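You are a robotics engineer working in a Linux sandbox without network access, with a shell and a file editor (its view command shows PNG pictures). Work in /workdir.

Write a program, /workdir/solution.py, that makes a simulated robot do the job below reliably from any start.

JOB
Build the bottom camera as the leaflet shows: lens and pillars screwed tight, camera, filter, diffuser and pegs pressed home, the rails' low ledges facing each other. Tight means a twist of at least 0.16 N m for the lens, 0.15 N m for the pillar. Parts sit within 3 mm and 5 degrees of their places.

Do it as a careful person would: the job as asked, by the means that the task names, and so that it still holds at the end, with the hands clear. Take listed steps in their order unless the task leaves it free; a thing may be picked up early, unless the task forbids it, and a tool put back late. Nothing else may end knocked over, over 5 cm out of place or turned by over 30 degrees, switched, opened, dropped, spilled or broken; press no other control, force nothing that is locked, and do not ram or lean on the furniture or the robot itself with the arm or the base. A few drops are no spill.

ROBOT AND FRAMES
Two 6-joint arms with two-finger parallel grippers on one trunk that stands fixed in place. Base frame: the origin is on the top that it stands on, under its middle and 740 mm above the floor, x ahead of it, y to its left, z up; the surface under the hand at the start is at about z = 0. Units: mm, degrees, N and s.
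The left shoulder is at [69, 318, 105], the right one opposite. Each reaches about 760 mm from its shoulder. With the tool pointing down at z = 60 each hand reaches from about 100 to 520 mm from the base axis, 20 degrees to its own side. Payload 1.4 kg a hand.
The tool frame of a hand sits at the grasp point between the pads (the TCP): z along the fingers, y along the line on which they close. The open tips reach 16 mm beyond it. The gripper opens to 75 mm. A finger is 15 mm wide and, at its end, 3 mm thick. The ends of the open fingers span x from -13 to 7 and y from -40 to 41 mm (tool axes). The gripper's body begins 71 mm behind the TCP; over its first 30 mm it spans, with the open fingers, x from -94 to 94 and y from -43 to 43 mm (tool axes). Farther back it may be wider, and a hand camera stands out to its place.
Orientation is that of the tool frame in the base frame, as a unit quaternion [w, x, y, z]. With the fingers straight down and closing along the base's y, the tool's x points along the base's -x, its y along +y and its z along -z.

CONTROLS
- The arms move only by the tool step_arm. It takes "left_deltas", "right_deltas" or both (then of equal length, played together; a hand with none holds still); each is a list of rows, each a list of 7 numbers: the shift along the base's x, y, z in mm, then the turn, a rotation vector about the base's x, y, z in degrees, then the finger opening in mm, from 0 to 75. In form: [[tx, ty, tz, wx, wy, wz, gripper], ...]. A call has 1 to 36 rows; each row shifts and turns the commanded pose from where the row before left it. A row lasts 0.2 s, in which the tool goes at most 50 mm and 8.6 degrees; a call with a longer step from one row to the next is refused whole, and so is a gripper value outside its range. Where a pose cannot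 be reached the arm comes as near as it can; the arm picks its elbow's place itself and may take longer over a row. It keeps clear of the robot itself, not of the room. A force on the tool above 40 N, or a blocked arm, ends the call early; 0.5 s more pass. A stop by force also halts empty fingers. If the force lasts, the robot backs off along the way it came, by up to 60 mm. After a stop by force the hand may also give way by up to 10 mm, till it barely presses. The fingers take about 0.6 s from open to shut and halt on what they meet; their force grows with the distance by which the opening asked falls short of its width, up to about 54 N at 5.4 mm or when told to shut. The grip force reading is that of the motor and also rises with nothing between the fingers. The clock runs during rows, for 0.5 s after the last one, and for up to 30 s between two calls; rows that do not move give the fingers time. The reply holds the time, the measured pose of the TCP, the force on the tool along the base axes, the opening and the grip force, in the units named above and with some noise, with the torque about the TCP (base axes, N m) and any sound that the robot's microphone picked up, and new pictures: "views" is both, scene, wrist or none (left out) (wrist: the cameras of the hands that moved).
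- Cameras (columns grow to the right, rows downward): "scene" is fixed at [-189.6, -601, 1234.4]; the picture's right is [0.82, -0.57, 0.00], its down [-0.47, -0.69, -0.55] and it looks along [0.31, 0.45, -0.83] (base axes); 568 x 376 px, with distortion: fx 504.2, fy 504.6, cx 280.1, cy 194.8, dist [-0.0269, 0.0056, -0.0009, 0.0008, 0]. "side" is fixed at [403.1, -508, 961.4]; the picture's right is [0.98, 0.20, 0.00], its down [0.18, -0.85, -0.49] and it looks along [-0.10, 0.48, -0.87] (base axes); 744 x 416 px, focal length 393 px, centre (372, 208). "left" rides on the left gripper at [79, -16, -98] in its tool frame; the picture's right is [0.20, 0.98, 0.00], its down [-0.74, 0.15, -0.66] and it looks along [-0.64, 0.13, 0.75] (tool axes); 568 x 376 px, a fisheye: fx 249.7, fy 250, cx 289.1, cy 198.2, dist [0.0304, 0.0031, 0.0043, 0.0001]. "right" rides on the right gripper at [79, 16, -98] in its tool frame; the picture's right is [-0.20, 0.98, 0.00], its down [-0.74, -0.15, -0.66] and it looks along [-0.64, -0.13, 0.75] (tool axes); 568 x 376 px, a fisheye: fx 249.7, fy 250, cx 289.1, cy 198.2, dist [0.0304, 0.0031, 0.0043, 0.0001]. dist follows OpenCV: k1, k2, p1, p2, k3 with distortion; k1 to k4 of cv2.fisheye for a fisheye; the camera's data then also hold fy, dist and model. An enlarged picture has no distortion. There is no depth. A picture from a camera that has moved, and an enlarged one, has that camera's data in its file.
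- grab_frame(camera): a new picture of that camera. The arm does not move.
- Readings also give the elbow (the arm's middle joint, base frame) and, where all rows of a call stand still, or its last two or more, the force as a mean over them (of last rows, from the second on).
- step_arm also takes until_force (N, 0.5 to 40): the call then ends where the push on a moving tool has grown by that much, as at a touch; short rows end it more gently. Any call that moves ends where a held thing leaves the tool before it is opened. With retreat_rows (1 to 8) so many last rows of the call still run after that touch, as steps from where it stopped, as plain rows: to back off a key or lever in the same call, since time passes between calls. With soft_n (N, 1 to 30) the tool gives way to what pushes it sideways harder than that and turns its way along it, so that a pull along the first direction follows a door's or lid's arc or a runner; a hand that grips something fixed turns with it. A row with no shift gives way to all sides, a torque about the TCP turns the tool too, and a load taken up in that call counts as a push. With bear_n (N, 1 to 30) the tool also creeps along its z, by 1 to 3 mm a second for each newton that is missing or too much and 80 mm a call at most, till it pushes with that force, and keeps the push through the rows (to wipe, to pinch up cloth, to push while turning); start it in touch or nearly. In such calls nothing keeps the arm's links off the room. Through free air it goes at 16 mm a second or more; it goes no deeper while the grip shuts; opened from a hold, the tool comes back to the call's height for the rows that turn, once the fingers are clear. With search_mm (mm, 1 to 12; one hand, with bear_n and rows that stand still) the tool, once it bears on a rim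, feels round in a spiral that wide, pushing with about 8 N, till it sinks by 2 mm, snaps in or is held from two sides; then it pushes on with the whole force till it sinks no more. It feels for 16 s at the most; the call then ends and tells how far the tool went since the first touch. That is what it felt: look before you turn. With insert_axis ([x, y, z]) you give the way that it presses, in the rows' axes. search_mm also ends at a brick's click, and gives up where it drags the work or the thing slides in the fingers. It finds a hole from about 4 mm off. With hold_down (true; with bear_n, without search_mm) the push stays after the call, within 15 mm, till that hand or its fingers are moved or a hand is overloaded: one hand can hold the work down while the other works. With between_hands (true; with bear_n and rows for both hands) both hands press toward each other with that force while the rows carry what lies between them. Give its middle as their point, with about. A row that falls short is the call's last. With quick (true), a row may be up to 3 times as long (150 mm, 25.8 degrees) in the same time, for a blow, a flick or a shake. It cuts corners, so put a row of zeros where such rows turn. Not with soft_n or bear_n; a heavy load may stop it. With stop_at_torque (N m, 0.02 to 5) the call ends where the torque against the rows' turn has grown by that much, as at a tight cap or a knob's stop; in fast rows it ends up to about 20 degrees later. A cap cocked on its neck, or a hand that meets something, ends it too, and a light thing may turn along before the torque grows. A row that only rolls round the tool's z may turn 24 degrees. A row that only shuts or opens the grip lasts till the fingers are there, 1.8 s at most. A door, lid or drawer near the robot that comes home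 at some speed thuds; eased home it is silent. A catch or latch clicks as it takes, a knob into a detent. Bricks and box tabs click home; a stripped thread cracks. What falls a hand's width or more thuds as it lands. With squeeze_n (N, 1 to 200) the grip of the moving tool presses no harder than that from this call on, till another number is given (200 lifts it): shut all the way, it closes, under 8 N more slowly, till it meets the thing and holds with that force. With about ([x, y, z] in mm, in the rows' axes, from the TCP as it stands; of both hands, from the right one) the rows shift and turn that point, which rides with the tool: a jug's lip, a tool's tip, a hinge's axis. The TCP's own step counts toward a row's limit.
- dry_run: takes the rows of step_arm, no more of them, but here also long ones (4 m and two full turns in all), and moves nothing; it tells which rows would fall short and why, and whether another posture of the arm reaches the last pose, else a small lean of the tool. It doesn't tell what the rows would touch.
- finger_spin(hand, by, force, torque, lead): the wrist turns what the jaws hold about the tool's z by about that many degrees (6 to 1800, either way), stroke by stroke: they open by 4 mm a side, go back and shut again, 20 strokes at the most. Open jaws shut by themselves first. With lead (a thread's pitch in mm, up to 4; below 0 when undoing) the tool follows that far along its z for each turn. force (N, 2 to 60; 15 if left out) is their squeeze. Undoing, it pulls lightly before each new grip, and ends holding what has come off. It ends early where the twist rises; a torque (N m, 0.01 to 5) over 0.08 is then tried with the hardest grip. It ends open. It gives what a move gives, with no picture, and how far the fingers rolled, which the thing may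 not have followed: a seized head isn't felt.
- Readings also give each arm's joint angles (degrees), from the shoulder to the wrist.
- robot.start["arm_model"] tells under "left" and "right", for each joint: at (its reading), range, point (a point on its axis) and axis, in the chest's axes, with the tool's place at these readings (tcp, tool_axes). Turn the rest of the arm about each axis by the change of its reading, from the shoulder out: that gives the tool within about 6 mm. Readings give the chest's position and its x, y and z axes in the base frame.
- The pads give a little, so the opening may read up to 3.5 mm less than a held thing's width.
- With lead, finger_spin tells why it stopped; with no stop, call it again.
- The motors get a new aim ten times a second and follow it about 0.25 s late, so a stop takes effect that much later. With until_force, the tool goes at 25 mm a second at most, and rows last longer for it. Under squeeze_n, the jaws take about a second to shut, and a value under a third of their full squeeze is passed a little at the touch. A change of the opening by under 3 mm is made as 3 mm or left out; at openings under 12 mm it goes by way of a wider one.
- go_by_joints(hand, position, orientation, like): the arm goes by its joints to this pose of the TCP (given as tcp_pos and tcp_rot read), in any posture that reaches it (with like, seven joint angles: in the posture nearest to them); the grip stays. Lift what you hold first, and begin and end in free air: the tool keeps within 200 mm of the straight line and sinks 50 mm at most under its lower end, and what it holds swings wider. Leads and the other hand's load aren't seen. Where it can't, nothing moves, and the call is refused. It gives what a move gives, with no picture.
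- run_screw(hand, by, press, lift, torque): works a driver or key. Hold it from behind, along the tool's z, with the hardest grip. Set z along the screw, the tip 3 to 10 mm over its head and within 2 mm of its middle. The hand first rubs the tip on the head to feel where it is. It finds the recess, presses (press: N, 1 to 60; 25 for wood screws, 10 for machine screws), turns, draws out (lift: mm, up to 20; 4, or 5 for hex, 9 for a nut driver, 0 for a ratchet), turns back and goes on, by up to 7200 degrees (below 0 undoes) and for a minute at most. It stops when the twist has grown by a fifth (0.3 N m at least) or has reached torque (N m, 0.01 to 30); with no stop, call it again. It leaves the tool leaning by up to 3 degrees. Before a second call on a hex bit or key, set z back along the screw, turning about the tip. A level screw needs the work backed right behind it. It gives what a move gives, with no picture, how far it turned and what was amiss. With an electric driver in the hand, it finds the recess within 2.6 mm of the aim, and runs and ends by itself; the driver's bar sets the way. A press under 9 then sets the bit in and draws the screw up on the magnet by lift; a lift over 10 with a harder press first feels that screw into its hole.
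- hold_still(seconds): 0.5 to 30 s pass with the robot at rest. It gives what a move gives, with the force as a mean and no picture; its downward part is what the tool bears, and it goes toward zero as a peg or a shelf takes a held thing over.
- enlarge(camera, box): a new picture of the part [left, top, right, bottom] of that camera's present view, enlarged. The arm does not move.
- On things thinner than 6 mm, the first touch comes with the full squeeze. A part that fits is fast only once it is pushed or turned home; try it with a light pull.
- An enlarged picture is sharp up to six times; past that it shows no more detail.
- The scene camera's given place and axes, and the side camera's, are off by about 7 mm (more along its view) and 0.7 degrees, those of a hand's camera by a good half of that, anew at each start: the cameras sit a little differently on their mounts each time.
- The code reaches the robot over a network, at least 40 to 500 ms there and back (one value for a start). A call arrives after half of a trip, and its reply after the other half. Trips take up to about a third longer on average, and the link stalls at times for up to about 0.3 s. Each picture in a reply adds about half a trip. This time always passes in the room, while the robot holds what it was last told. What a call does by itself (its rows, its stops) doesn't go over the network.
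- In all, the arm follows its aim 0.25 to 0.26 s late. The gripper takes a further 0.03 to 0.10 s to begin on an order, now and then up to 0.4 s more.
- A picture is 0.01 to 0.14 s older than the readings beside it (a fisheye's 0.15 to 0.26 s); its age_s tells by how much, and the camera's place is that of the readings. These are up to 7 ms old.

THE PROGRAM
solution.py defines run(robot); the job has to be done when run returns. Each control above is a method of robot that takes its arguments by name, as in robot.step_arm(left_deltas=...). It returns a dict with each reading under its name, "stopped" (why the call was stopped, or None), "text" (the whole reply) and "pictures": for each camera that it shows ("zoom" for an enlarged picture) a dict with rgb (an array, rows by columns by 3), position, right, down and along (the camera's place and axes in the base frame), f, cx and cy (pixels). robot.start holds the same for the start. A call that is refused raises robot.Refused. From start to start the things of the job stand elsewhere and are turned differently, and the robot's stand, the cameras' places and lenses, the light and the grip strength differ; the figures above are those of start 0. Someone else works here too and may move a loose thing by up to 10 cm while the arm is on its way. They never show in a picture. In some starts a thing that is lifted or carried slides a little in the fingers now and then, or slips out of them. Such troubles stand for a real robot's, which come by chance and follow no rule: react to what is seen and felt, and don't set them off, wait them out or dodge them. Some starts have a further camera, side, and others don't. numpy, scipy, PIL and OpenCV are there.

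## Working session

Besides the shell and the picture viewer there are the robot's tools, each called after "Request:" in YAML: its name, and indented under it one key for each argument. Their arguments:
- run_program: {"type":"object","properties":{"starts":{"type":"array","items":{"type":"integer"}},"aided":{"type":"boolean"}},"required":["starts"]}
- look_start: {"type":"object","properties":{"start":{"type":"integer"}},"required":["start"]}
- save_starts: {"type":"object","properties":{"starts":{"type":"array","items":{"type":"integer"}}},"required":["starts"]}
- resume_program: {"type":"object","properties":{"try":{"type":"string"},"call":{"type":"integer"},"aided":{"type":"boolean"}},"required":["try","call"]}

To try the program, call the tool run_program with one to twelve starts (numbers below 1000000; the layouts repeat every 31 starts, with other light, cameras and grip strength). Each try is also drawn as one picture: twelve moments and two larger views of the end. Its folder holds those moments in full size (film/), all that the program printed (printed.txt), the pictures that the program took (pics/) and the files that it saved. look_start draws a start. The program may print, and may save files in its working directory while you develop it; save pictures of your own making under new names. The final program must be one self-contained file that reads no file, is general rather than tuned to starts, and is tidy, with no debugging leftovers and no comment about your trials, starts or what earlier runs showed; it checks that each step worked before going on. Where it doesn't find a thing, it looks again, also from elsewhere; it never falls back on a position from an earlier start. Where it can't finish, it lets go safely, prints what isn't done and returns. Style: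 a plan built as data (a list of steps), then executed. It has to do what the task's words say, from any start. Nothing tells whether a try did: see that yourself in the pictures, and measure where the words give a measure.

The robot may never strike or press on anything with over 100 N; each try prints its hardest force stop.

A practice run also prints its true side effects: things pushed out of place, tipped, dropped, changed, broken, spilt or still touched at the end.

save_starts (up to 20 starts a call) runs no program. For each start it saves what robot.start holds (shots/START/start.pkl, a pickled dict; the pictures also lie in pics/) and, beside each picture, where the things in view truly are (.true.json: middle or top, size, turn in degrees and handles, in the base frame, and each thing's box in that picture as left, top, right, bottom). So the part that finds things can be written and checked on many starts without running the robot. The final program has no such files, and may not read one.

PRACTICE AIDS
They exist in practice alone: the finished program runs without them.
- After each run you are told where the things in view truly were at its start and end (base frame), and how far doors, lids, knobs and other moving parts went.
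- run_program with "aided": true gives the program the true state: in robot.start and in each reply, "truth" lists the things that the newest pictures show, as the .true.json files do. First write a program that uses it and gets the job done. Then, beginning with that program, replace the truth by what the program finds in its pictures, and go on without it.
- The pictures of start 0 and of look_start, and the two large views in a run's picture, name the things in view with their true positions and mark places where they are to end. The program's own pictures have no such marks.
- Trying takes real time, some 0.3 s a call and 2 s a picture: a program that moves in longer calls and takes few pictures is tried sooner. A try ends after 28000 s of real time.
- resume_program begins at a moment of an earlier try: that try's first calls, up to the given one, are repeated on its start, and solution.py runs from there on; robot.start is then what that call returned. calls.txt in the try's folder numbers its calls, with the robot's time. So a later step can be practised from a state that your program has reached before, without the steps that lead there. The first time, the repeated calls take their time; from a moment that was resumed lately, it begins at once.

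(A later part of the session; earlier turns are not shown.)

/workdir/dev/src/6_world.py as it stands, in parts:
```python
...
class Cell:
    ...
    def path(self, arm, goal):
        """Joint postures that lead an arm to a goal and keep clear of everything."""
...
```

Request:
run_program:
  starts: [1,3,5,11]
  aided: true

```text
start 1: the program ran to its end; ended at 5565 s after 2666 calls; force stops 0; side effects: none; picture: runs/031_start1/film.png
truly, at the start (base frame, mm): camera base middle [191.0, 133.0, 13.0], turned -100.0 degrees; carrier plate middle [159.0, -113.0, 20.0], turned 72.0 degrees; ring light middle [350.0, -291.0, 14.0], turned -2.0 degrees; board rail middle [435.0, 189.0, 8.0], turned -99.0 degrees; board rail middle [400.0, 46.0, 8.0], turned -159.0 degrees; camera middle [338.0, 316.0, 23.0], turned 104.0 degrees; lens middle [505.0, 600.0, 17.0], turned 18.0 degrees; lens filter middle [527.0, 505.0, 6.0], turned -95.0 degrees; pillar middle [286.0, 461.0, 13.0], turned -162.0 degrees; pillar middle [230.0, 325.0, 13.0], turned 75.0 degrees; pillar middle [343.0, 225.0, 13.0], turned -67.0 degrees; pillar middle [87.0, 479.0, 13.0], turned 165.0 degrees; diffuser ring middle [564.0, -165.0, 8.0], turned -128.0 degrees; brass peg middle [440.0, 521.0, 40.0], turned -100.0 degrees; brass peg middle [432.0, 472.0, 40.0], turned -100.0 degrees; brass peg middle [424.0, 422.0, 40.0], turned -100.0 degrees
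truly, at the end (base frame, mm): camera base middle [191.0, 133.0, 13.0], turned -100.0 degrees; carrier plate middle [191.0, 133.0, 102.0], turned 80.0 degrees; ring light middle [191.0, 133.0, 113.0], turned 66.0 degrees; board rail middle [435.0, 189.0, 8.0], turned -99.0 degrees; board rail middle [400.0, 46.0, 8.0], turned -159.0 degrees; camera middle [191.0, 133.0, 37.0], turned 80.0 degrees; lens middle [191.0, 133.0, 79.0], turned -19.0 degrees; lens filter middle [191.0, 133.0, 101.0], turned -172.0 degrees; pillar middle [231.0, 53.0, 61.0], turned 49.0 degrees; pillar middle [257.0, 194.0, 61.0], turned -177.0 degrees; pillar middle [150.0, 213.0, 61.0], turned 132.0 degrees; pillar middle [125.0, 71.0, 61.0], turned -134.0 degrees; diffuser ring middle [191.0, 133.0, 130.0], turned -68.0 degrees; brass peg middle [440.0, 521.0, 40.0], turned -100.0 degrees; brass peg middle [432.0, 472.0, 40.0], turned -100.0 degrees; brass peg middle [424.0, 422.0, 40.0], turned -100.0 degrees
pillar: the pillar doesn't get tight
pillar: the pillar doesn't get tight
pillar: the pillar doesn't get tight
pillar: the pillar doesn't get tight
pillar: the pillar is not where it was
pillar: the pillar doesn't get tight
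pillar: the arm was stopped: stopped in row 26 (left hand): the held thing left the tool; the commanded pose is now the measured one
pillar: the pillar doesn't get tight
peg: the peg is not where it was
peg: no way to bring the peg to its place
peg: no way to bring the peg to its place
peg: no way to bring the peg to its place
peg: no way to bring the peg to its place
peg: no way to bring the peg to its place
peg: no way to bring the peg to its place
peg: no way to bring the peg to its place
Stopped: giving up on the peg. Not mounted: peg, peg, peg, peg, rail, rail

start 3: the program ran to its end; ended at 2434 s after 1108 calls; force stops 0; side effects: none; picture: runs/031_start3/film.png
truly, at the start (base frame, mm): camera base middle [214.0, 118.0, 13.0], turned -156.0 degrees; carrier plate middle [387.0, -130.0, 21.0], turned 11.0 degrees; ring light middle [256.0, -357.0, 14.0], turned 60.0 degrees; board rail middle [496.0, 129.0, 8.0], turned -83.0 degrees; board rail middle [450.0, 63.0, 8.0], turned -89.0 degrees; camera middle [374.0, 5.0, 23.0], turned 75.0 degrees; lens middle [188.0, 453.0, 17.0], turned -133.0 degrees; lens filter middle [473.0, 558.0, 6.0], turned 52.0 degrees; pillar middle [252.0, 470.0, 13.0], turned 96.0 degrees; pillar middle [382.0, 115.0, 13.0], turned 65.0 degrees; pillar middle [285.0, 300.0, 13.0], turned -112.0 degrees; pillar middle [566.0, 435.0, 13.0], turned -171.0 degrees; diffuser ring middle [459.0, -342.0, 8.0], turned 90.0 degrees; brass peg middle [418.0, 447.0, 40.0], turned -98.0 degrees; brass peg middle [411.0, 398.0, 40.0], turned -98.0 degrees; brass peg middle [404.0, 348.0, 40.0], turned -98.0 degrees
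truly, at the end (base frame, mm): camera base middle [214.0, 118.0, 13.0], turned -156.0 degrees; carrier plate middle [387.0, -130.0, 21.0], turned 11.0 degrees; ring light middle [256.0, -357.0, 14.0], turned 60.0 degrees; board rail middle [496.0, 129.0, 8.0], turned -83.0 degrees; board rail middle [450.0, 63.0, 8.0], turned -89.0 degrees; camera middle [214.0, 119.0, 37.0], turned 24.0 degrees; lens middle [214.0, 119.0, 79.0], turned 72.0 degrees; lens filter middle [214.0, 119.0, 101.0], turned -21.0 degrees; pillar middle [257.0, 197.0, 61.0], turned -173.0 degrees; pillar middle [170.0, 40.0, 61.0], turned -161.0 degrees; pillar middle [126.0, 138.0, 61.0], turned 59.0 degrees; pillar middle [561.0, 363.0, 13.0], turned -138.0 degrees; diffuser ring middle [459.0, -342.0, 8.0], turned 90.0 degrees; brass peg middle [418.0, 447.0, 40.0], turned -98.0 degrees; brass peg middle [411.0, 398.0, 40.0], turned -98.0 degrees; brass peg middle [404.0, 348.0, 40.0], turned -98.0 degrees
pillar: the arm was stopped: stopped in row 6 (left hand): the held thing left the tool; the commanded pose is now the measured one
pillar: the pillar is not where it was
pillar: no way to bring the pillar to its place
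pillar: no way to bring the pillar to its place
pillar: the pillar is not where it was
pillar: the pillar is not where it was
pillar: the pillar is not where it was
pillar: the pillar is not where it was
pillar: the pillar is not where it was
Stopped: giving up on the pillar. Not mounted: pillar, plate, ring light, diffuser, peg, peg, peg, peg, rail, rail

start 5: the program ran to its end; ended at 6720 s after 3076 calls; force stops 0; side effects: bc peg is still touched; picture: runs/031_start5/film.png
truly, at the start (base frame, mm): camera base middle [329.0, -98.0, 13.0], turned 94.0 degrees; carrier plate middle [377.0, -301.0, 19.0], turned -8.0 degrees; ring light middle [97.0, -471.0, 14.0], turned -68.0 degrees; board rail middle [481.0, 4.0, 8.0], turned -107.0 degrees; board rail middle [205.0, -270.0, 8.0], turned -96.0 degrees; camera middle [124.0, -78.0, 23.0], turned 46.0 degrees; lens middle [266.0, 173.0, 17.0], turned 27.0 degrees; lens filter middle [190.0, -1.0, 6.0], turned 75.0 degrees; pillar middle [160.0, 310.0, 13.0], turned -130.0 degrees; pillar middle [585.0, 276.0, 13.0], turned 88.0 degrees; pillar middle [226.0, 80.0, 13.0], turned 142.0 degrees; pillar middle [269.0, 253.0, 13.0], turned 148.0 degrees; diffuser ring middle [533.0, -494.0, 8.0], turned 96.0 degrees; brass peg middle [385.0, 228.0, 40.0], turned -92.0 degrees; brass peg middle [383.0, 178.0, 40.0], turned -92.0 degrees; brass peg middle [381.0, 128.0, 40.0], turned -92.0 degrees
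truly, at the end (base frame, mm): camera base middle [329.0, -98.0, 13.0], turned 94.0 degrees; carrier plate middle [330.0, -98.0, 102.0], turned -86.0 degrees; ring light middle [330.0, -98.0, 113.0], turned 69.0 degrees; board rail middle [481.0, 4.0, 8.0], turned -107.0 degrees; board rail middle [205.0, -270.0, 8.0], turned -96.0 degrees; camera middle [329.0, -98.0, 37.0], turned 4.0 degrees; lens middle [329.0, -98.0, 79.0], turned -52.0 degrees; lens filter middle [329.0, -98.0, 101.0], turned 57.0 degrees; pillar middle [388.0, -166.0, 61.0], turned -99.0 degrees; pillar middle [280.0, -174.0, 61.0], turned 84.0 degrees; pillar middle [270.0, -30.0, 61.0], turned 19.0 degrees; pillar middle [378.0, -22.0, 61.0], turned 64.0 degrees; diffuser ring middle [330.0, -98.0, 130.0], turned 158.0 degrees; brass peg middle [385.0, 228.0, 40.0], turned -92.0 degrees; brass peg middle [205.0, -569.0, 177.0], turned 132.0 degrees; brass peg middle [381.0, 128.0, 40.0], turned -92.0 degrees
lens: the lens doesn't get tight
lens: the lens doesn't get tight
pillar: the pillar doesn't get tight
pillar: the pillar is not where it was
pillar: the pillar is not where it was
pillar: the pillar is not where it was
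pillar: the pillar is not where it was
pillar: the pillar is not where it was
peg: the peg doesn't go into its seat
peg: the peg doesn't go into its seat
peg: the peg doesn't go into its seat
peg: the peg doesn't go into its seat
peg: the peg doesn't go into its seat
peg: the peg doesn't go into its seat
peg: the peg doesn't go into its seat
peg: the peg doesn't go into its seat
Stopped: giving up on the peg. Not mounted: peg, peg, peg, peg, rail, rail

start 11: the program ran to its end; ended at 144 s after 53 calls; force stops 0; side effects: none; picture: runs/031_start11/film.png
truly, at the start (base frame, mm): camera base middle [400.0, -208.0, 13.0], turned -130.0 degrees; carrier plate middle [409.0, -508.0, 15.0], turned 35.0 degrees; ring light middle [676.0, -484.0, 14.0], turned -143.0 degrees; board rail middle [290.0, -358.0, 8.0], turned 145.0 degrees; board rail middle [518.0, -105.0, 8.0], turned -52.0 degrees; camera middle [336.0, -47.0, 23.0], turned -32.0 degrees; lens middle [6.0, -165.0, 17.0], turned 89.0 degrees; lens filter middle [184.0, -58.0, 6.0], turned -126.0 degrees; pillar middle [201.0, -116.0, 13.0], turned -134.0 degrees; pillar middle [102.0, 75.0, 13.0], turned 96.0 degrees; pillar middle [279.0, 152.0, 13.0], turned -151.0 degrees; pillar middle [256.0, 212.0, 13.0], turned 76.0 degrees; diffuser ring middle [714.0, -250.0, 8.0], turned -80.0 degrees; brass peg middle [165.0, 172.0, 40.0], turned -45.0 degrees; brass peg middle [200.0, 136.0, 40.0], turned -45.0 degrees; brass peg middle [235.0, 101.0, 40.0], turned -45.0 degrees
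truly, at the end (base frame, mm): camera base middle [400.0, -208.0, 13.0], turned -130.0 degrees; carrier plate middle [409.0, -508.0, 15.0], turned 35.0 degrees; ring light middle [676.0, -484.0, 14.0], turned -143.0 degrees; board rail middle [290.0, -358.0, 8.0], turned 145.0 degrees; board rail middle [518.0, -105.0, 8.0], turned -52.0 degrees; camera middle [336.0, -47.0, 23.0], turned -32.0 degrees; lens middle [6.0, -165.0, 17.0], turned 89.0 degrees; lens filter middle [184.0, -58.0, 6.0], turned -126.0 degrees; pillar middle [201.0, -116.0, 13.0], turned -134.0 degrees; pillar middle [102.0, 75.0, 13.0], turned 96.0 degrees; pillar middle [279.0, 152.0, 13.0], turned -151.0 degrees; pillar middle [256.0, 212.0, 13.0], turned 76.0 degrees; diffuser ring middle [714.0, -250.0, 8.0], turned -80.0 degrees; brass peg middle [165.0, 172.0, 40.0], turned -45.0 degrees; brass peg middle [200.0, 136.0, 40.0], turned -45.0 degrees; brass peg middle [235.0, 101.0, 40.0], turned -45.0 degrees
Stopped: no free path. Not mounted: camera, lens, filter, pillar, pillar, pillar, pillar, plate, ring light, diffuser, peg, peg, peg, peg, rail, rail
```

```bash
cd /workdir; for s in 1 3 5 11; do echo == $s; grep -E "STEP|TROUBLE|ROUTE|STOCK|RENEW|FINISHED|REL END" runs/031_start$s/log.txt | cut -c1-230; done
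```

```text
== 1
[121 300] STOCK base 4; plate 5; peg holder [431. 455.   7.]; peg 42; peg 9; peg 8; peg 9; ring light 9; diffuser 9; rail 6 y0; rail 9 y1; camera 8; filter 12; lens 12; pillar 6; pillar 7; pillar 9; pillar 7
[121 300] STEP 0 camera cpu 92 MB 161
[121 300] ROUTE camera [('left', 0, array([192., 137.,  14.,   0.,   0.,  80.]))] 0.5
[178 390]    REL END [   0.03    0.33    0.06   -0.44    0.34 -179.52] camera [191, 133, 37] yaw 80 tilt 0 z [14, 59]
[178 390] STEP 1 lens cpu 100 MB 116
[178 390] ROUTE lens [('left', 21, array([349., 155.,  17.,  47.,  81., -47.])), ('right', 23, array([336., -30.,   0.,   0.,   0., 177.])), ('left', 0, array([192., 137.,  55.,  -1.,   0., -99.]))] 17.5
[325 720]    REL END [  0.01  -0.06   0.58   0.07  -0.1  -30.01] lens [191, 133, 79] yaw -19 tilt 0 z [55, 103]
[325 720] STEP 2 filter cpu 133 MB 115
[325 720] ROUTE filter [('left', 3, array([ 193.,  139.,   96.,   -0.,   -0., -130.]))] 3.5
[361 787]    REL END [ 0.11  0.33 -0.26 -0.34 -0.21 45.  ] filter [191, 133, 101] yaw -172 tilt 0 z [95, 107]
[361 787] STEP 3 pillar cpu 143 MB 115
[361 787] ROUTE pillar [('left', 13, array([253., 517.,   0.,   0.,   0.,  71.])), ('left', 0, array([152., 218.,  14.,   0.,   0.,  80.]))] 12.0
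[634 1315] TROUBLE the pillar doesn't get tight
[865 1758] TROUBLE the pillar doesn't get tight
[1123 2243] TROUBLE the pillar doesn't get tight
[1389 2756] TROUBLE the pillar doesn't get tight
[1494 3001] TROUBLE the pillar is not where it was
[1751 3504] TROUBLE the pillar doesn't get tight
[1884 3839]    REL END [   0.94    0.58    1.41    0.03   -0.06 -137.42] pillar [150, 213, 61] yaw 132 tilt 0 z [14, 107]
[1884 3839] STEP 4 pillar cpu 451 MB 115
[1884 3839] ROUTE pillar [('left', 13, array([395., 292.,   0.,   0.,   0., -39.])), ('left', 2, array([259., 201.,  14.,  -0.,   0.,  80.]))] 9.6
[1897 3876] TROUBLE the arm was stopped: stopped in row 26 (left hand): the held thing left the tool; the commanded pose is now the measured one
[1906 3888] ROUTE pillar [('left', 2, array([259., 201.,  14.,  -0.,   0.,  80.]))] 1.1
[2014 4135]    REL END [  1.07   0.03   0.56   0.27  -0.14 -15.  ] pillar [256, 194, 61] yaw -177 tilt 0 z [14, 107]
[2014 4135] STEP 5 pillar cpu 497 MB 116
[2014 4135] ROUTE pillar [('left', 12, array([373., 488.,   0.,   0.,   0., 102.])), ('left', 2, array([233.,  59.,  15.,  -0.,   0.,  80.]))] 10.0
[2247 4627] TROUBLE the pillar doesn't get tight
[2342 4852]    REL END [ -0.51  -0.33  -0.08   0.24  -0.38 -44.33] pillar [231, 53, 61] yaw 49 tilt 0 z [14, 107]
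[2342 4852] STEP 6 pillar cpu 604 MB 130
[2342 4852] ROUTE pillar [('left', 11, array([ 420., -238.,    0.,    0.,    0.,  140.])), ('right', 3, array([128.,  78.,  15.,  -1.,   0.,  80.]))] 10.3
[2487 5197]    REL END [-0.5   0.5  -0.24  0.03 -0.26 14.99] pillar [125, 71, 61] yaw -134 tilt 0 z [14, 107]
[2487 5197] STEP 7 plate cpu 656 MB 130
[2487 5197] ROUTE plate [('left', 49, array([193., 140.,  95.,  -1.,   0.,  80.]))] 2.1
[2515 5261]    REL END [  0.18   0.44  -0.01  -0.54  -0.12 179.97] plate [191, 134, 102] yaw 80 tilt 0 z [94, 110]
[2515 5261] STEP 8 ring light cpu 673 MB 115
[2515 5261] ROUTE ring light [('right', 10, array([ 193.,  140.,  101.,   -0.,   -0., -100.]))] 5.5
[2546 5320]    REL END [ -0.39   0.21   0.33   0.14   0.14 -15.  ] ring light [191, 133, 113] yaw 66 tilt 0 z [99, 127]
[2546 5320] STEP 9 diffuser cpu 687 MB 115
[2546 5320] ROUTE diffuser [('right', 5, array([ 193.,  140.,  120.,    1.,   -1., -115.]))] 3.2
[2578 5386]    REL END [  -0.07    0.01   -0.51    0.83   -0.28 -165.  ] diffuser [191, 133, 130] yaw -68 tilt 0 z [122, 138]
[2578 5386] STEP 10 peg cpu 700 MB 125
[2578 5386] ROUTE peg [('left', 1, array([ 210.,   71.,   92.,    0.,   -1., -100.]))] 1.7
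[2624 5466] TROUBLE the peg is not where it was
[2639 5490] TROUBLE no way to bring the peg to its place
[2643 5500] TROUBLE no way to bring the peg to its place
[2647 5511] TROUBLE no way to bring the peg to its place
[2651 5521] TROUBLE no way to bring the peg to its place
[2655 5531] TROUBLE no way to bring the peg to its place
[2659 5542] TROUBLE no way to bring the peg to its place
[2663 5552] TROUBLE no way to bring the peg to its place
[2666 5565] FINISHED cpu 765
== 3
[104 271] RENEW [-0.42 -0.73  2.33 -0.67 -0.55 -0.17]
[111 283] STOCK base 3; plate 3; peg holder [409. 377.   7.]; peg 46; peg 4; peg 4; peg 5; ring light 5; diffuser 3; rail 3 y-2; rail 4 y-1; camera 2; filter 9; lens 7; pillar 5; pillar 12; pillar 5; pillar 6
[111 283] STEP 0 camera cpu 90 MB 159
[111 283] ROUTE camera [('left', 0, array([ 212.,  120.,   14.,   -0.,   -0., -156.]))] 0.7
[165 375]    REL END [-0.14 -0.39  0.3  -0.49 -0.29  0.33] camera [214, 118, 37] yaw 24 tilt 0 z [14, 59]
[165 375] STEP 1 lens cpu 97 MB 121
[165 375] ROUTE lens [('left', 18, array([ 189., -108.,   17.,  -88.,   55.,   88.])), ('left', 23, array([349., 482.,   0.,   0.,   0., 166.])), ('left', 0, array([ 213.,  120.,   55.,   -1.,    0., -156.]))] 17.7
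[322 732]    REL END [  0.18   0.1    0.2    0.32  -0.45 164.99] lens [214, 118, 79] yaw 72 tilt 0 z [55, 103]
[322 732] STEP 2 filter cpu 128 MB 121
[322 732] ROUTE filter [('left', 2, array([208., 119.,  95.,  -0.,   0.,   9.]))] 2.5
[347 784]    REL END [ 0.23 -0.29  1.16 -0.35  1.01 60.  ] filter [214, 118, 101] yaw -21 tilt 0 z [95, 107]
[347 784] STEP 3 pillar cpu 134 MB 121
[347 784] ROUTE pillar [('left', 13, array([154., -37.,   0.,   0.,   0.,  11.])), ('left', 0, array([ 165.,   41.,   14.,   -0.,   -0., -156.]))] 7.7
[373 843] RENEW [-0.31  4.16 -6.12  5.69  1.19 -0.51]
[384 858] TROUBLE the arm was stopped: stopped in row 6 (left hand): the held thing left the tool; the commanded pose is now the measured one
[394 878] ROUTE pillar [('left', 1, array([ 163.,   41.,   14.,   -0.,    0., -156.]))] 1.0
[575 1254]    REL END [ 1.18  0.44 -0.15 -1.15 -0.31 86.85] pillar [170, 39, 61] yaw -161 tilt 0 z [14, 107]
[575 1254] STEP 4 pillar cpu 183 MB 121
[575 1254] ROUTE pillar [('left', 13, array([429., 182.,   0.,   0.,   0., -21.])), ('left', 1, array([ 120.,  139.,   13.,    0.,   -0., -156.]))] 10.0
[601 1306] RENEW [ 0.05  2.84 -3.18  3.18 -0.59  1.95]
[724 1572]    REL END [ 0.67 -0.47  0.44  0.03 -0.27 44.97] pillar [126, 138, 61] yaw 59 tilt 0 z [14, 107]
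[724 1572] STEP 5 pillar cpu 213 MB 121
[724 1572] ROUTE pillar [('left', 12, array([129., 446.,   0.,   0.,   0.,  27.])), ('left', 1, array([ 252.,  198.,   14.,    0.,   -0., -156.]))] 9.9
[857 1864]    REL END [-0.55 -2.17 -0.07 -0.37  0.32 75.  ] pillar [257, 197, 61] yaw -173 tilt 0 z [14, 107]
[857 1864] STEP 6 pillar cpu 236 MB 121
[857 1864] ROUTE pillar [('left', 12, array([242., 403.,   0.,   0.,   0.,  75.])), ('left', 1, array([ 295.,   99.,   14.,    0.,   -0., -156.]))] 14.5
[861 1877] TROUBLE the pillar is not where it was
[945 2090] TROUBLE no way to bring the pillar to its place
[949 2102] TROUBLE no way to bring the pillar to its place
[1036 2291] ROUTE pillar [('right', 21, array([221., -77.,  13., -47.,  81.,  47.])), ('left', 13, array([ 363.,  506.,    0.,   -0.,   -0., -116.])), ('left', 1, array([ 295.,   99.,   14.,    0.,   -0., -156.]))] 17.1
[1040 2302] TROUBLE the pillar is not where it was
[1051 2321] ROUTE pillar [('right', 21, array([224., -29.,  13., -21.,  88.,  21.])), ('left', 13, array([329., 495.,   0.,   0.,   0., 116.])), ('left', 1, array([ 295.,   99.,   14.,    0.,   -0., -156.]))] 18.4
[1055 2332] TROUBLE the pillar is not where it was
[1068 2352] ROUTE pillar [('right', 19, array([167., -97.,  13., -39.,  84.,  39.])), ('left', 13, array([361., 499.,   0.,   0.,   0., 166.])), ('left', 1, array([ 295.,   99.,   14.,    0.,   -0., -156.]))] 19.5
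[1072 2363] TROUBLE the pillar is not where it was
[1080 2374] ROUTE pillar [('right', 21, array([ 198., -230.,   13.,  -83.,   59.,   83.])), ('right', 11, array([286.,   5.,   0.,  -0.,  -0., -99.])), ('left', 1, array([ 295.,   99.,   14.,    0.,   -0., -156.]))] 20.1
[1084 2386] TROUBLE the pillar is not where it was
[1097 2406] ROUTE pillar [('right', 19, array([ 210., -231.,   13.,  -92.,   51.,   92.])), ('right', 11, array([237., -41.,   0.,   0.,   0.,  39.])), ('left', 1, array([ 295.,   99.,   14.,    0.,   -0., -156.]))] 21.1
[1101 2420] TROUBLE the pillar is not where it was
[1108 2434] FINISHED cpu 410
== 5
[114 342] STOCK base 13; plate 16; peg holder [393. 158.   7.]; peg 46; peg 12; peg 12; peg 12; ring light 14; diffuser 17; rail 13 y1; rail 14 y-0; camera 9; filter 11; lens 12; pillar 9; pillar 11; pillar 20; pillar 12
[114 342] STEP 0 camera cpu 85 MB 159
[114 342] ROUTE camera [('right', 0, array([342., -94.,  14.,   0.,   0.,  94.]))] 0.5
[150 415]    REL END [  0.16   0.07   0.26   0.04  -0.53 -90.21] camera [329, -98, 37] yaw 4 tilt 0 z [14, 59]
[150 415] STEP 1 lens cpu 92 MB 114
[150 415] ROUTE lens [('left', 17, array([123.,  50.,  17.,  60.,  75., -60.])), ('right', 23, array([  69., -106.,    0.,    0.,    0.,   -7.])), ('right', 1, array([341., -94.,  55.,   0.,  -0.,   4.]))] 16.2
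[401 967] TROUBLE the lens doesn't get tight
[566 1354] TROUBLE the lens doesn't get tight
[658 1592]    REL END [  0.47   0.37   0.12   0.58  -1.21 -11.43] lens [329, -98, 79] yaw -52 tilt 0 z [55, 103]
[658 1592] STEP 2 filter cpu 181 MB 114
[658 1592] ROUTE filter [('right', 1, array([341., -95.,  95.,   1.,  -1.,  -7.]))] 2.2
[699 1664]    REL END [-0.6  -0.05  1.31 -0.41  1.01 30.  ] filter [329, -98, 101] yaw 57 tilt 0 z [95, 107]
[699 1664] STEP 3 pillar cpu 190 MB 114
[699 1664] ROUTE pillar [('left', 12, array([175.,  73.,   0.,   0.,   0.,  73.])), ('right', 1, array([282., -28.,  14.,  -0.,  -0.,  95.]))] 9.9
[725 1736] RENEW [ 0.1   0.89 -2.08  1.37 -0.23 -0.53]
[838 1996]    REL END [  0.58   1.21   1.19  -0.03  -0.23 -45.  ] pillar [270, -30, 61] yaw 19 tilt 0 z [14, 107]
[838 1996] STEP 4 pillar cpu 214 MB 114
[838 1996] ROUTE pillar [('left', 12, array([227., 393.,   0.,  -0.,  -0., -95.])), ('left', 3, array([390., -19.,  14.,  -0.,  -0.,  94.]))] 14.8
[1103 2564] TROUBLE the pillar doesn't get tight
[1273 2957]    REL END [   0.74   -0.01    1.27   -0.26   -1.28 -102.28] pillar [377, -23, 61] yaw 64 tilt 0 z [14, 107]
[1273 2957] STEP 5 pillar cpu 302 MB 129
[1273 2957] ROUTE pillar [('left', 18, array([174., 462.,  13.,  45.,  82., -45.])), ('left', 11, array([ 268., -295.,    0.,    0.,    0.,   90.])), ('right', 2, array([ 401., -162.,   14.,    0.,   -0.,   95.]))] 13.9
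[1305 3037] RENEW [ 1.1  -0.18  0.42  0.41 -0.47  2.17]
[1464 3416]    REL END [ -0.35   0.22   0.41   0.33  -0.08 179.73] pillar [387, -166, 61] yaw -100 tilt 0 z [14, 107]
[1464 3416] STEP 6 pillar cpu 352 MB 114
[1464 3416] ROUTE pillar [('left', 18, array([176., 377.,  13.,  57.,  76., -57.])), ('left', 11, array([221., -53.,   0.,   0.,   0., -50.])), ('right', 0, array([ 293., -171.,   14.,    0.,   -0.,   95.]))] 16.8
[1475 3442] TROUBLE the pillar is not where it was
[1482 3455] RENEW [ 0.18  0.17 -2.14  1.03 -0.28  0.14]
[1485 3458] ROUTE pillar [('left', 11, array([ 176., -109.,    0.,   -0.,   -0., -135.])), ('right', 0, array([ 293., -171.,   14.,    0.,   -0.,   95.]))] 17.0
[1505 3506] TROUBLE the pillar is not where it was
[1509 3515] ROUTE pillar [('left', 11, array([ 157., -166.,    0.,   -0.,   -0., -122.])), ('right', 0, array([ 293., -171.,   14.,    0.,   -0.,   95.]))] 7.1
[1512 3520] TROUBLE the pillar is not where it was
[1516 3528] ROUTE pillar [('left', 11, array([217., -98.,   0.,   0.,   0., 140.])), ('right', 0, array([ 293., -171.,   14.,    0.,   -0.,   94.]))] 7.8
[1529 3552] TROUBLE the pillar is not where it was
[1541 3583] ROUTE pillar [('right', 13, array([ 371., -478.,    0.,    0.,    0.,   81.])), ('right', 0, array([ 293., -171.,   14.,    0.,   -0.,   94.]))] 8.7
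[1570 3653] TROUBLE the pillar is not where it was
[1581 3675] ROUTE pillar [('right', 17, array([ 363., -468.,   13.,  108.,   33., -108.])), ('right', 12, array([ 117.,  -12.,    0.,   -0.,   -0., -169.])), ('right', 0, array([ 293., -171.,   14.,    0.,   -0.,   94.]))] 14.9
[1724 4038]    REL END [ -0.02   1.21  -0.09   0.93  -0.12 -75.  ] pillar [280, -174, 61] yaw 84 tilt 0 z [14, 107]
[1724 4038] STEP 7 plate cpu 463 MB 114
[1724 4038] ROUTE plate [('right', 57, array([341., -95.,  94.,   0.,  -0.,  94.]))] 2.2
[1757 4114]    REL END [ -0.29   1.12  -0.1   -0.25  -0.35 179.74] plate [329, -98, 102] yaw -86 tilt 0 z [94, 110]
[1757 4114] STEP 8 ring light cpu 481 MB 114
[1757 4114] ROUTE ring light [('right', 8, array([340., -96., 100.,  -0.,   0., -86.]))] 4.7
[1791 4177]    REL END [  0.35  -0.29   0.73   0.49   0.26 -90.  ] ring light [329, -99, 113] yaw 68 tilt 0 z [99, 127]
[1791 4177] STEP 9 diffuser cpu 494 MB 114
[1791 4177] ROUTE diffuser [('right', 13, array([ 340.,  -96.,  121.,    0.,    0., -176.]))] 2.1
[1824 4248]    REL END [ 0.16  0.13  1.45 -0.1   0.87 15.  ] diffuser [329, -99, 130] yaw 156 tilt 0 z [122, 138]
[1824 4248] STEP 10 peg cpu 509 MB 125
[1824 4248] ROUTE peg [('right', 7, array([ 373., -158.,   92.,    0.,    1.,  -86.]))] 4.7
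[1987 4594] TROUBLE the peg doesn't go into its seat
[1991 4599] ROUTE peg [('right', 7, array([ 374., -156.,   89.,   -1.,    0.,  -85.]))] 4.9
[2146 4906] TROUBLE the peg doesn't go into its seat
[2150 4912] ROUTE peg [('right', 7, array([ 374., -157.,   88.,   -1.,    0.,  -86.]))] 6.4
[2289 5164] TROUBLE the peg doesn't go into its seat
[2293 5169] ROUTE peg [('right', 7, array([ 374., -157.,   88.,   -0.,   -0.,  -85.]))] 7.8
[2460 5483] TROUBLE the peg doesn't go into its seat
[2464 5488] ROUTE peg [('right', 7, array([ 374., -157.,   88.,   -0.,    0.,  -85.]))] 9.3
[2615 5798] TROUBLE the peg doesn't go into its seat
[2619 5804] ROUTE peg [('right', 7, array([ 374., -157.,   89.,   -0.,    0.,  -85.]))] 10.7
[2782 6130] TROUBLE the peg doesn't go into its seat
[2786 6135] ROUTE peg [('right', 7, array([ 374., -157.,   88.,   -1.,    0.,  -85.]))] 12.1
[2933 6428] TROUBLE the peg doesn't go into its seat
[2937 6434] ROUTE peg [('right', 7, array([ 374., -157.,   88.,   -0.,    0.,  -85.]))] 13.5
[3070 6704] TROUBLE the peg doesn't go into its seat
[3076 6720] FINISHED cpu 971
== 11
[50 124] STOCK base 2
[53 144] FINISHED cpu 26
```

```bash
cd /workdir; for s in 1 3 5; do echo == $s; python - <<EOF
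import glob,os,time
fs=sorted(glob.glob('runs/031_start$s/ov/*.jpg')); t0=os.path.getmtime(fs[0])
print(len(fs),[(os.path.basename(f)[:4],round(os.path.getmtime(f)-t0)) for f in fs[::max(1,len(fs)//25)]])
EOF
done; ls runs/031_start5 | head -30; du -sh runs/031_start5; df -h /workdir | tail -1; head -5 runs/031_start5/calls.txt; grep -c . runs/031_start5/calls.txt; cut -d' ' -f2 runs/031_start5/texts.txt | sort | uniq -c
```

```text
== 1
797 [('0003', 0), ('0073', 191), ('0141', 360), ('0220', 506), ('0310', 680), ('0398', 839), ('0490', 1032), ('0606', 1214), ('0730', 1462), ('0845', 1629), ('0959', 1824), ('1073', 2003), ('1188', 2169), ('1304', 2367), ('1420', 2558), ('1534', 2774), ('1648', 2998), ('1768', 3232), ('1891', 3583), ('2001', 3918), ('2085', 4144), ('2199', 4397), ('2315', 4608), ('2406', 4776), ('2515', 5039), ('2595', 5230)]
== 3
397 [('0003', 0), ('0038', 67), ('0070', 236), ('0103', 292), ('0138', 356), ('0178', 430), ('0216', 500), ('0254', 570), ('0304', 673), ('0354', 765), ('0402', 839), ('0436', 893), ('0494', 1026), ('0548', 1110), ('0593', 1181), ('0629', 1241), ('0663', 1312), ('0727', 1474), ('0762', 1529), ('0798', 1585), ('0872', 1746), ('0902', 1824), ('0936', 1895), ('0969', 1968), ('1002', 2039), ('1039', 2113), ('1084', 2185)]
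== 5
1144 [('0003', 0), ('0110', 325), ('0227', 547), ('0377', 812), ('0579', 1157), ('0722', 1457), ('0858', 1743), ('0992', 1991), ('1154', 2242), ('1292', 2506), ('1429', 2792), ('1565', 3081), ('1695', 3449), ('1813', 3805), ('1919', 4375), ('2021', 4797), ('2119', 5248), ('2221', 5607), ('2325', 5994), ('2422', 6566), ('2523', 7250), ('2627', 7921), ('2725', 8492), ('2827', 9180), ('2925', 9869), ('3029', 10547)]
c0.pkl
c1.pkl
c10.pkl
c2.pkl
c3.pkl
c4.pkl
c5.pkl
c6.pkl
c7.pkl
c8.pkl
c9.pkl
calls.txt
film
film.png
log.txt
ov
pics
printed.txt
solution.py
texts.txt
550M	runs/031_start5
/dev/vda        252G  6.3G   75G   8% /
1 1.5 s go_by_joints
2 3.0 s step_arm
3 3.4 s enlarge
4 5.5 s step_arm
5 5.8 s enlarge
3076
   1125 enlarge
     44 go_by_joints
     19 grab_frame
   1888 step_arm
```

```bash
cd /workdir; awk -F'[][ ]' '$2>=361 && $2<=700' runs/031_start1/log.txt | grep -vE "obs [a-z ]* OK|miss" | cut -c1-190 | head -90
```

```text
[361 787]    REL END [ 0.11  0.33 -0.26 -0.34 -0.21 45.  ] filter [191, 133, 101] yaw -172 tilt 0 z [95, 107]
[361 787] CHECKPOINT c3
[361 787] STEP 3 pillar cpu 143 MB 115
[361 787] ROUTE pillar [('left', 13, array([253., 517.,   0.,   0.,   0.,  71.])), ('left', 0, array([152., 218.,  14.,   0.,   0.,  80.]))] 12.0
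[378 821]      obs pillar BAD q0.49 v0.5 s7 [ 0.55 -0.09  2.64 -0.12 -0.18 -0.3 ] 0.22s
[382 829]      obs pillar BAD q0.55 v0.6 s4 [ 0.47  1.34  0.48 -0.19  0.01 -0.15] 0.20s
[394 850]      obs plate BAD q0.53 v0.4 s4 [-1.22  1.8  -1.55 -0.31 -0.03  0.14] 0.38s
[394 850]      obs lens BAD q0.54 v0.2 s2 [ 0.11  0.47  0.38 -0.06  0.1  -0.01] 0.02s
[396 853]      obs plate BAD q0.57 v0.3 s3 [-0.75  0.84 -0.88 -0.63 -0.01  0.22] 0.48s
[396 853]      obs lens BAD q0.40 v0.2 s4 [ 0.12  0.71  0.25 -0.18  0.11 -0.02] 0.02s
[396 853]      obs camera BAD q0.17 v0.2 s0 [ 0.02  0.02  0.03 -0.01  0.   -0.  ] 0.02s
[398 857]      obs plate BAD q0.55 v0.3 s4 [-1.48  1.27 -0.34 -0.65 -0.06  0.15] 0.47s
[398 857]      obs lens BAD q0.38 v0.2 s5 [ 0.14  0.77  0.24 -0.21  0.12 -0.02] 0.05s
[398 857]      obs camera BAD q0.16 v0.2 s0 [ 0.   -0.02  0.01  0.01 -0.01  0.  ] 0.02s
[400 861]      obs plate BAD q0.56 v0.3 s4 [-1.96  0.73 -0.44 -0.74 -0.    0.03] 0.37s
[400 861]      obs lens BAD q0.38 v0.2 s6 [ 0.14  0.8   0.25 -0.21  0.11 -0.02] 0.03s
[400 861]      obs camera BAD q0.16 v0.2 s0 [ 0.03 -0.02 -0.03 -0.   -0.01  0.01] 0.03s
[402 864]      obs plate BAD q0.56 v0.3 s4 [-1.71  0.69 -0.06 -0.81  0.03  0.1 ] 0.45s
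[402 864]      obs lens BAD q0.21 v0.2 s1 [-0.07 -0.29 -0.19  0.05 -0.05  0.01] 0.02s
[402 864]      obs camera BAD q0.22 v0.2 s0 [ 0.02 -0.05 -0.01  0.04 -0.03  0.01] 0.02s
[404 868]      obs plate BAD q0.56 v0.3 s4 [-1.48  0.75  0.22 -0.86  0.1   0.17] 0.37s
[404 868]      obs lens BAD q0.14 v0.2 s0 [-0.02 -0.06 -0.08 -0.03  0.01 -0.  ] 0.05s
[404 868]      obs camera BAD q0.21 v0.2 s0 [ 0.01 -0.01  0.04  0.05 -0.03 -0.  ] 0.02s
[406 871]      obs plate BAD q0.55 v0.3 s4 [-1.9   0.77 -0.22 -0.82  0.06  0.12] 0.55s
[406 871]      obs lens BAD q0.12 v0.2 s0 [-0.04 -0.17 -0.15  0.06 -0.07  0.01] 0.03s
[406 871]      obs camera BAD q0.16 v0.2 s0 [ 0.01 -0.07 -0.09 -0.01 -0.01  0.02] 0.03s
[408 875]      obs plate BAD q0.56 v0.3 s4 [-1.59  0.76 -0.2  -0.8   0.    0.1 ] 0.47s
[408 875]      obs lens BAD q0.24 v0.2 s1 [-0.07 -0.31 -0.2   0.06 -0.07  0.01] 0.02s
[408 875]      obs camera BAD q0.22 v0.2 s0 [ 0.   -0.06 -0.05  0.03 -0.03  0.02] 0.02s
[410 879]      obs plate BAD q0.54 v0.3 s4 [-1.74  0.85  0.09 -0.84  0.02  0.09] 0.42s
[410 879]      obs lens BAD q0.31 v0.2 s1 [-0.07 -0.27 -0.17  0.03 -0.03  0.  ] 0.03s
[410 879]      obs camera BAD q0.21 v0.2 s0 [ 0.   -0.04 -0.03  0.02 -0.03  0.01] 0.04s
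[410 879]    REL hover [ 0.98 -0.03 18.84 -0.13  0.03  0.11] pillar [152, 209, 78] yaw 132 tilt 1 z [31, 125]
[413 883]      obs lens BAD q0.41 v0.2 s6 [ 0.12  0.75  0.1  -0.24  0.09 -0.03] 0.03s
[413 883]      obs camera BAD q0.15 v0.2 s0 [-0.   -0.05 -0.1  -0.04  0.    0.03] 0.02s
[413 883]    REL down [ 1.03 -0.25 12.86 -0.11 -0.38  0.1 ] pillar [151, 209, 72] yaw 132 tilt 0 z [26, 119]
[415 887]      obs plate BAD q0.58 v0.3 s2 [-0.47  0.81  0.81 -0.32 -0.12  0.21] 0.02s
[415 887]      obs lens BAD q0.28 v0.2 s1 [-0.07 -0.24 -0.2   0.01 -0.04  0.  ] 0.03s
[415 887]      obs camera BAD q0.17 v0.2 s0 [ 0.03 -0.    0.05  0.04 -0.02 -0.01] 0.02s
[415 887]    REL hover [-0.35 -0.26 17.47 -0.32  0.68  0.05] pillar [151, 209, 76] yaw 132 tilt 1 z [29, 123]
[418 892]      obs lens BAD q0.13 v0.2 s0 [-0.05 -0.19 -0.12  0.04 -0.05  0.01] 0.04s
[418 892]      obs camera BAD q0.16 v0.2 s0 [ 0.02 -0.07 -0.11 -0.02 -0.01  0.03] 0.04s
[418 892]    REL down [ 0.07 -0.43 12.83 -0.21 -0.44  0.08] pillar [150, 210, 72] yaw 132 tilt 0 z [26, 119]
[420 895]      obs lens BAD q0.17 v0.2 s0 [-0.06 -0.2  -0.14  0.   -0.02  0.01] 0.05s
[420 895]      obs camera BAD q0.20 v0.2 s0 [ 0.   -0.    0.06  0.04 -0.03 -0.  ] 0.05s
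[422 898]      obs plate BAD q0.59 v0.3 s0 [ 0.19  0.53  0.27 -0.11 -0.06  0.07] 0.02s
[422 898]      obs lens BAD q0.14 v0.2 s0 [-0.05 -0.14 -0.25 -0.05 -0.03 -0.  ] 0.03s
[422 898]      obs camera BAD q0.16 v0.2 s0 [ 0.    0.03  0.07  0.02 -0.01 -0.01] 0.02s
[424 901]      obs plate BAD q0.58 v0.3 s0 [-0.06  0.22  0.13 -0.19  0.07  0.01] 0.02s
[424 901]      obs lens BAD q0.11 v0.2 s0 [-0.04 -0.13 -0.13 -0.01 -0.01  0.  ] 0.04s
[424 901]      obs camera BAD q0.22 v0.2 s0 [ 0.   -0.03  0.02  0.04 -0.03 -0.  ] 0.02s
[426 904]      obs lens BAD q0.11 v0.2 s1 [-0.07 -0.27 -0.16  0.03 -0.03  0.01] 0.02s
[426 904]      obs camera BAD q0.22 v0.2 s0 [ 0.   -0.05 -0.04  0.02 -0.03  0.01] 0.02s
[428 907]      obs plate BAD q0.55 v0.3 s0 [-0.14  0.3   0.18 -0.14  0.01 -0.03] 0.04s
[428 907]      obs lens BAD q0.10 v0.2 s0 [-0.04 -0.1  -0.19 -0.03 -0.04 -0.  ] 0.04s
[428 907]      obs camera BAD q0.15 v0.2 s0 [ 0.02 -0.04 -0.04  0.   -0.02  0.01] 0.02s
[430 910]      obs plate BAD q0.59 v0.3 s0 [ 0.06  0.49  0.15 -0.07 -0.02  0.03] 0.03s
[430 910]      obs lens BAD q0.11 v0.2 s0 [-0.04 -0.16 -0.15  0.   -0.02  0.  ] 0.03s
[430 910]      obs camera BAD q0.16 v0.2 s0 [-0.    0.02  0.06  0.01 -0.01 -0.  ] 0.02s
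[432 914]      obs plate BAD q0.58 v0.3 s0 [ 0.05  0.4  -0.2  -0.   -0.01  0.04] 0.02s
[432 914]      obs lens BAD q0.10 v0.2 s0 [-0.03 -0.13 -0.15  0.01 -0.03  0.  ] 0.03s
[432 914]      obs camera BAD q0.22 v0.2 s0 [ 0.02 -0.05 -0.06  0.01 -0.02  0.02] 0.04s
[434 917]      obs plate BAD q0.56 v0.3 s0 [-0.07  0.52  0.19 -0.1  -0.04  0.05] 0.03s
[434 917]      obs lens BAD q0.21 v0.2 s0 [-0.04 -0.19 -0.11  0.02 -0.02  0.  ] 0.03s
[434 917]      obs camera BAD q0.21 v0.2 s0 [ 0.01 -0.03  0.01  0.03 -0.03  0.01] 0.02s
[436 920]      obs plate BAD q0.53 v0.3 s0 [-0.2   0.4   0.18 -0.15 -0.01 -0.01] 0.02s
[436 920]      obs lens BAD q0.25 v0.2 s1 [-0.05 -0.25 -0.13  0.05 -0.04  0.01] 0.04s
[436 920]      obs camera BAD q0.22 v0.2 s0 [-0.   -0.06 -0.03  0.04 -0.03  0.01] 0.02s
[436 920]    REL hover [-0.89 -0.09 17.97 -0.02 -0.14  0.14] pillar [150, 210, 77] yaw 132 tilt 1 z [30, 124]
[439 924]      obs plate BAD q0.56 v0.2 s1 [-0.32 -0.12 -0.15  0.09 -0.05  0.15] 0.03s
[439 924]      obs lens BAD q0.57 v0.2 s0 [-0.07 -0.13 -0.01 -0.02  0.06 -0.  ] 0.04s
[439 924]    REL down [-1.78  0.1   6.15 -0.   -0.58  0.05] pillar [150, 213, 66] yaw 132 tilt 0 z [19, 112]
[443 932]      obs lens BAD q0.33 v0.4 s0 [ 0.14 -0.16 -0.19  0.1   0.02  0.01] 0.04s
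[443 932]     1440 pillar [150, 213, 66] yaw 132 tilt 0 z [19, 112] base [191, 133, 13] yaw -100 tilt 0 z [0, 26]
[446 944]    STROKE 31 0.08 [ 0.  -1.1  2.9] ['snap']
[450 954]      obs lens BAD q0.39 v0.4 s0 [-0.04 -0.19 -0.12  0.06 -0.03 -0.  ] 0.03s
[452 957]      obs lens BAD q0.40 v0.4 s0 [-0.1  -0.04 -0.07  0.06  0.01  0.05] 0.03s
[452 957]     1207.5 pillar [150, 213, 65] yaw -102 tilt 0 z [18, 111] base [191, 133, 13] yaw -100 tilt 0 z [0, 26]
[454 968]    STROKE 31 0.1 [ 0.2 -1.3  2.3] ['snap']
[458 978]      obs lens BAD q0.37 v0.4 s0 [ 0.   -0.03 -0.11  0.01 -0.01  0.01] 0.05s
[460 981]      obs lens BAD q0.33 v0.4 s0 [-0.04 -0.15 -0.12 -0.03 -0.02  0.05] 0.05s
[460 981]     975.0 pillar [150, 213, 64] yaw 26 tilt 0 z [18, 111] base [191, 133, 13] yaw -100 tilt 0 z [0, 26]
[463 992]    STROKE 31 0.08 [0.6 0.  2.2] ['snap']
[467 1002]      obs lens BAD q0.37 v0.4 s1 [ 0.02 -0.25 -0.15  0.05 -0.04  0.02] 0.03s
[469 1005]      obs lens BAD q0.33 v0.4 s0 [-0.06 -0.18 -0.09 -0.03  0.01  0.05] 0.03s
[469 1005]     742.5 pillar [150, 213, 63] yaw 153 tilt 0 z [17, 110] base [191, 133, 13] yaw -100 tilt 0 z [0, 26]
[471 1016]    STROKE 31 0.1 [ 1.4 -0.7  3.5] ['snap']
[475 1026]      obs lens BAD q0.33 v0.4 s1 [-0.07 -0.25 -0.13  0.03 -0.01  0.03] 0.03s
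[477 1029]      obs lens BAD q0.37 v0.4 s0 [-0.06 -0.04 -0.09 -0.01 -0.02  0.05] 0.03s
[479 1032]      obs lens BAD q0.33 v0.4 s0 [-0.08 -0.04 -0.04 -0.04 -0.    0.05] 0.03s
```

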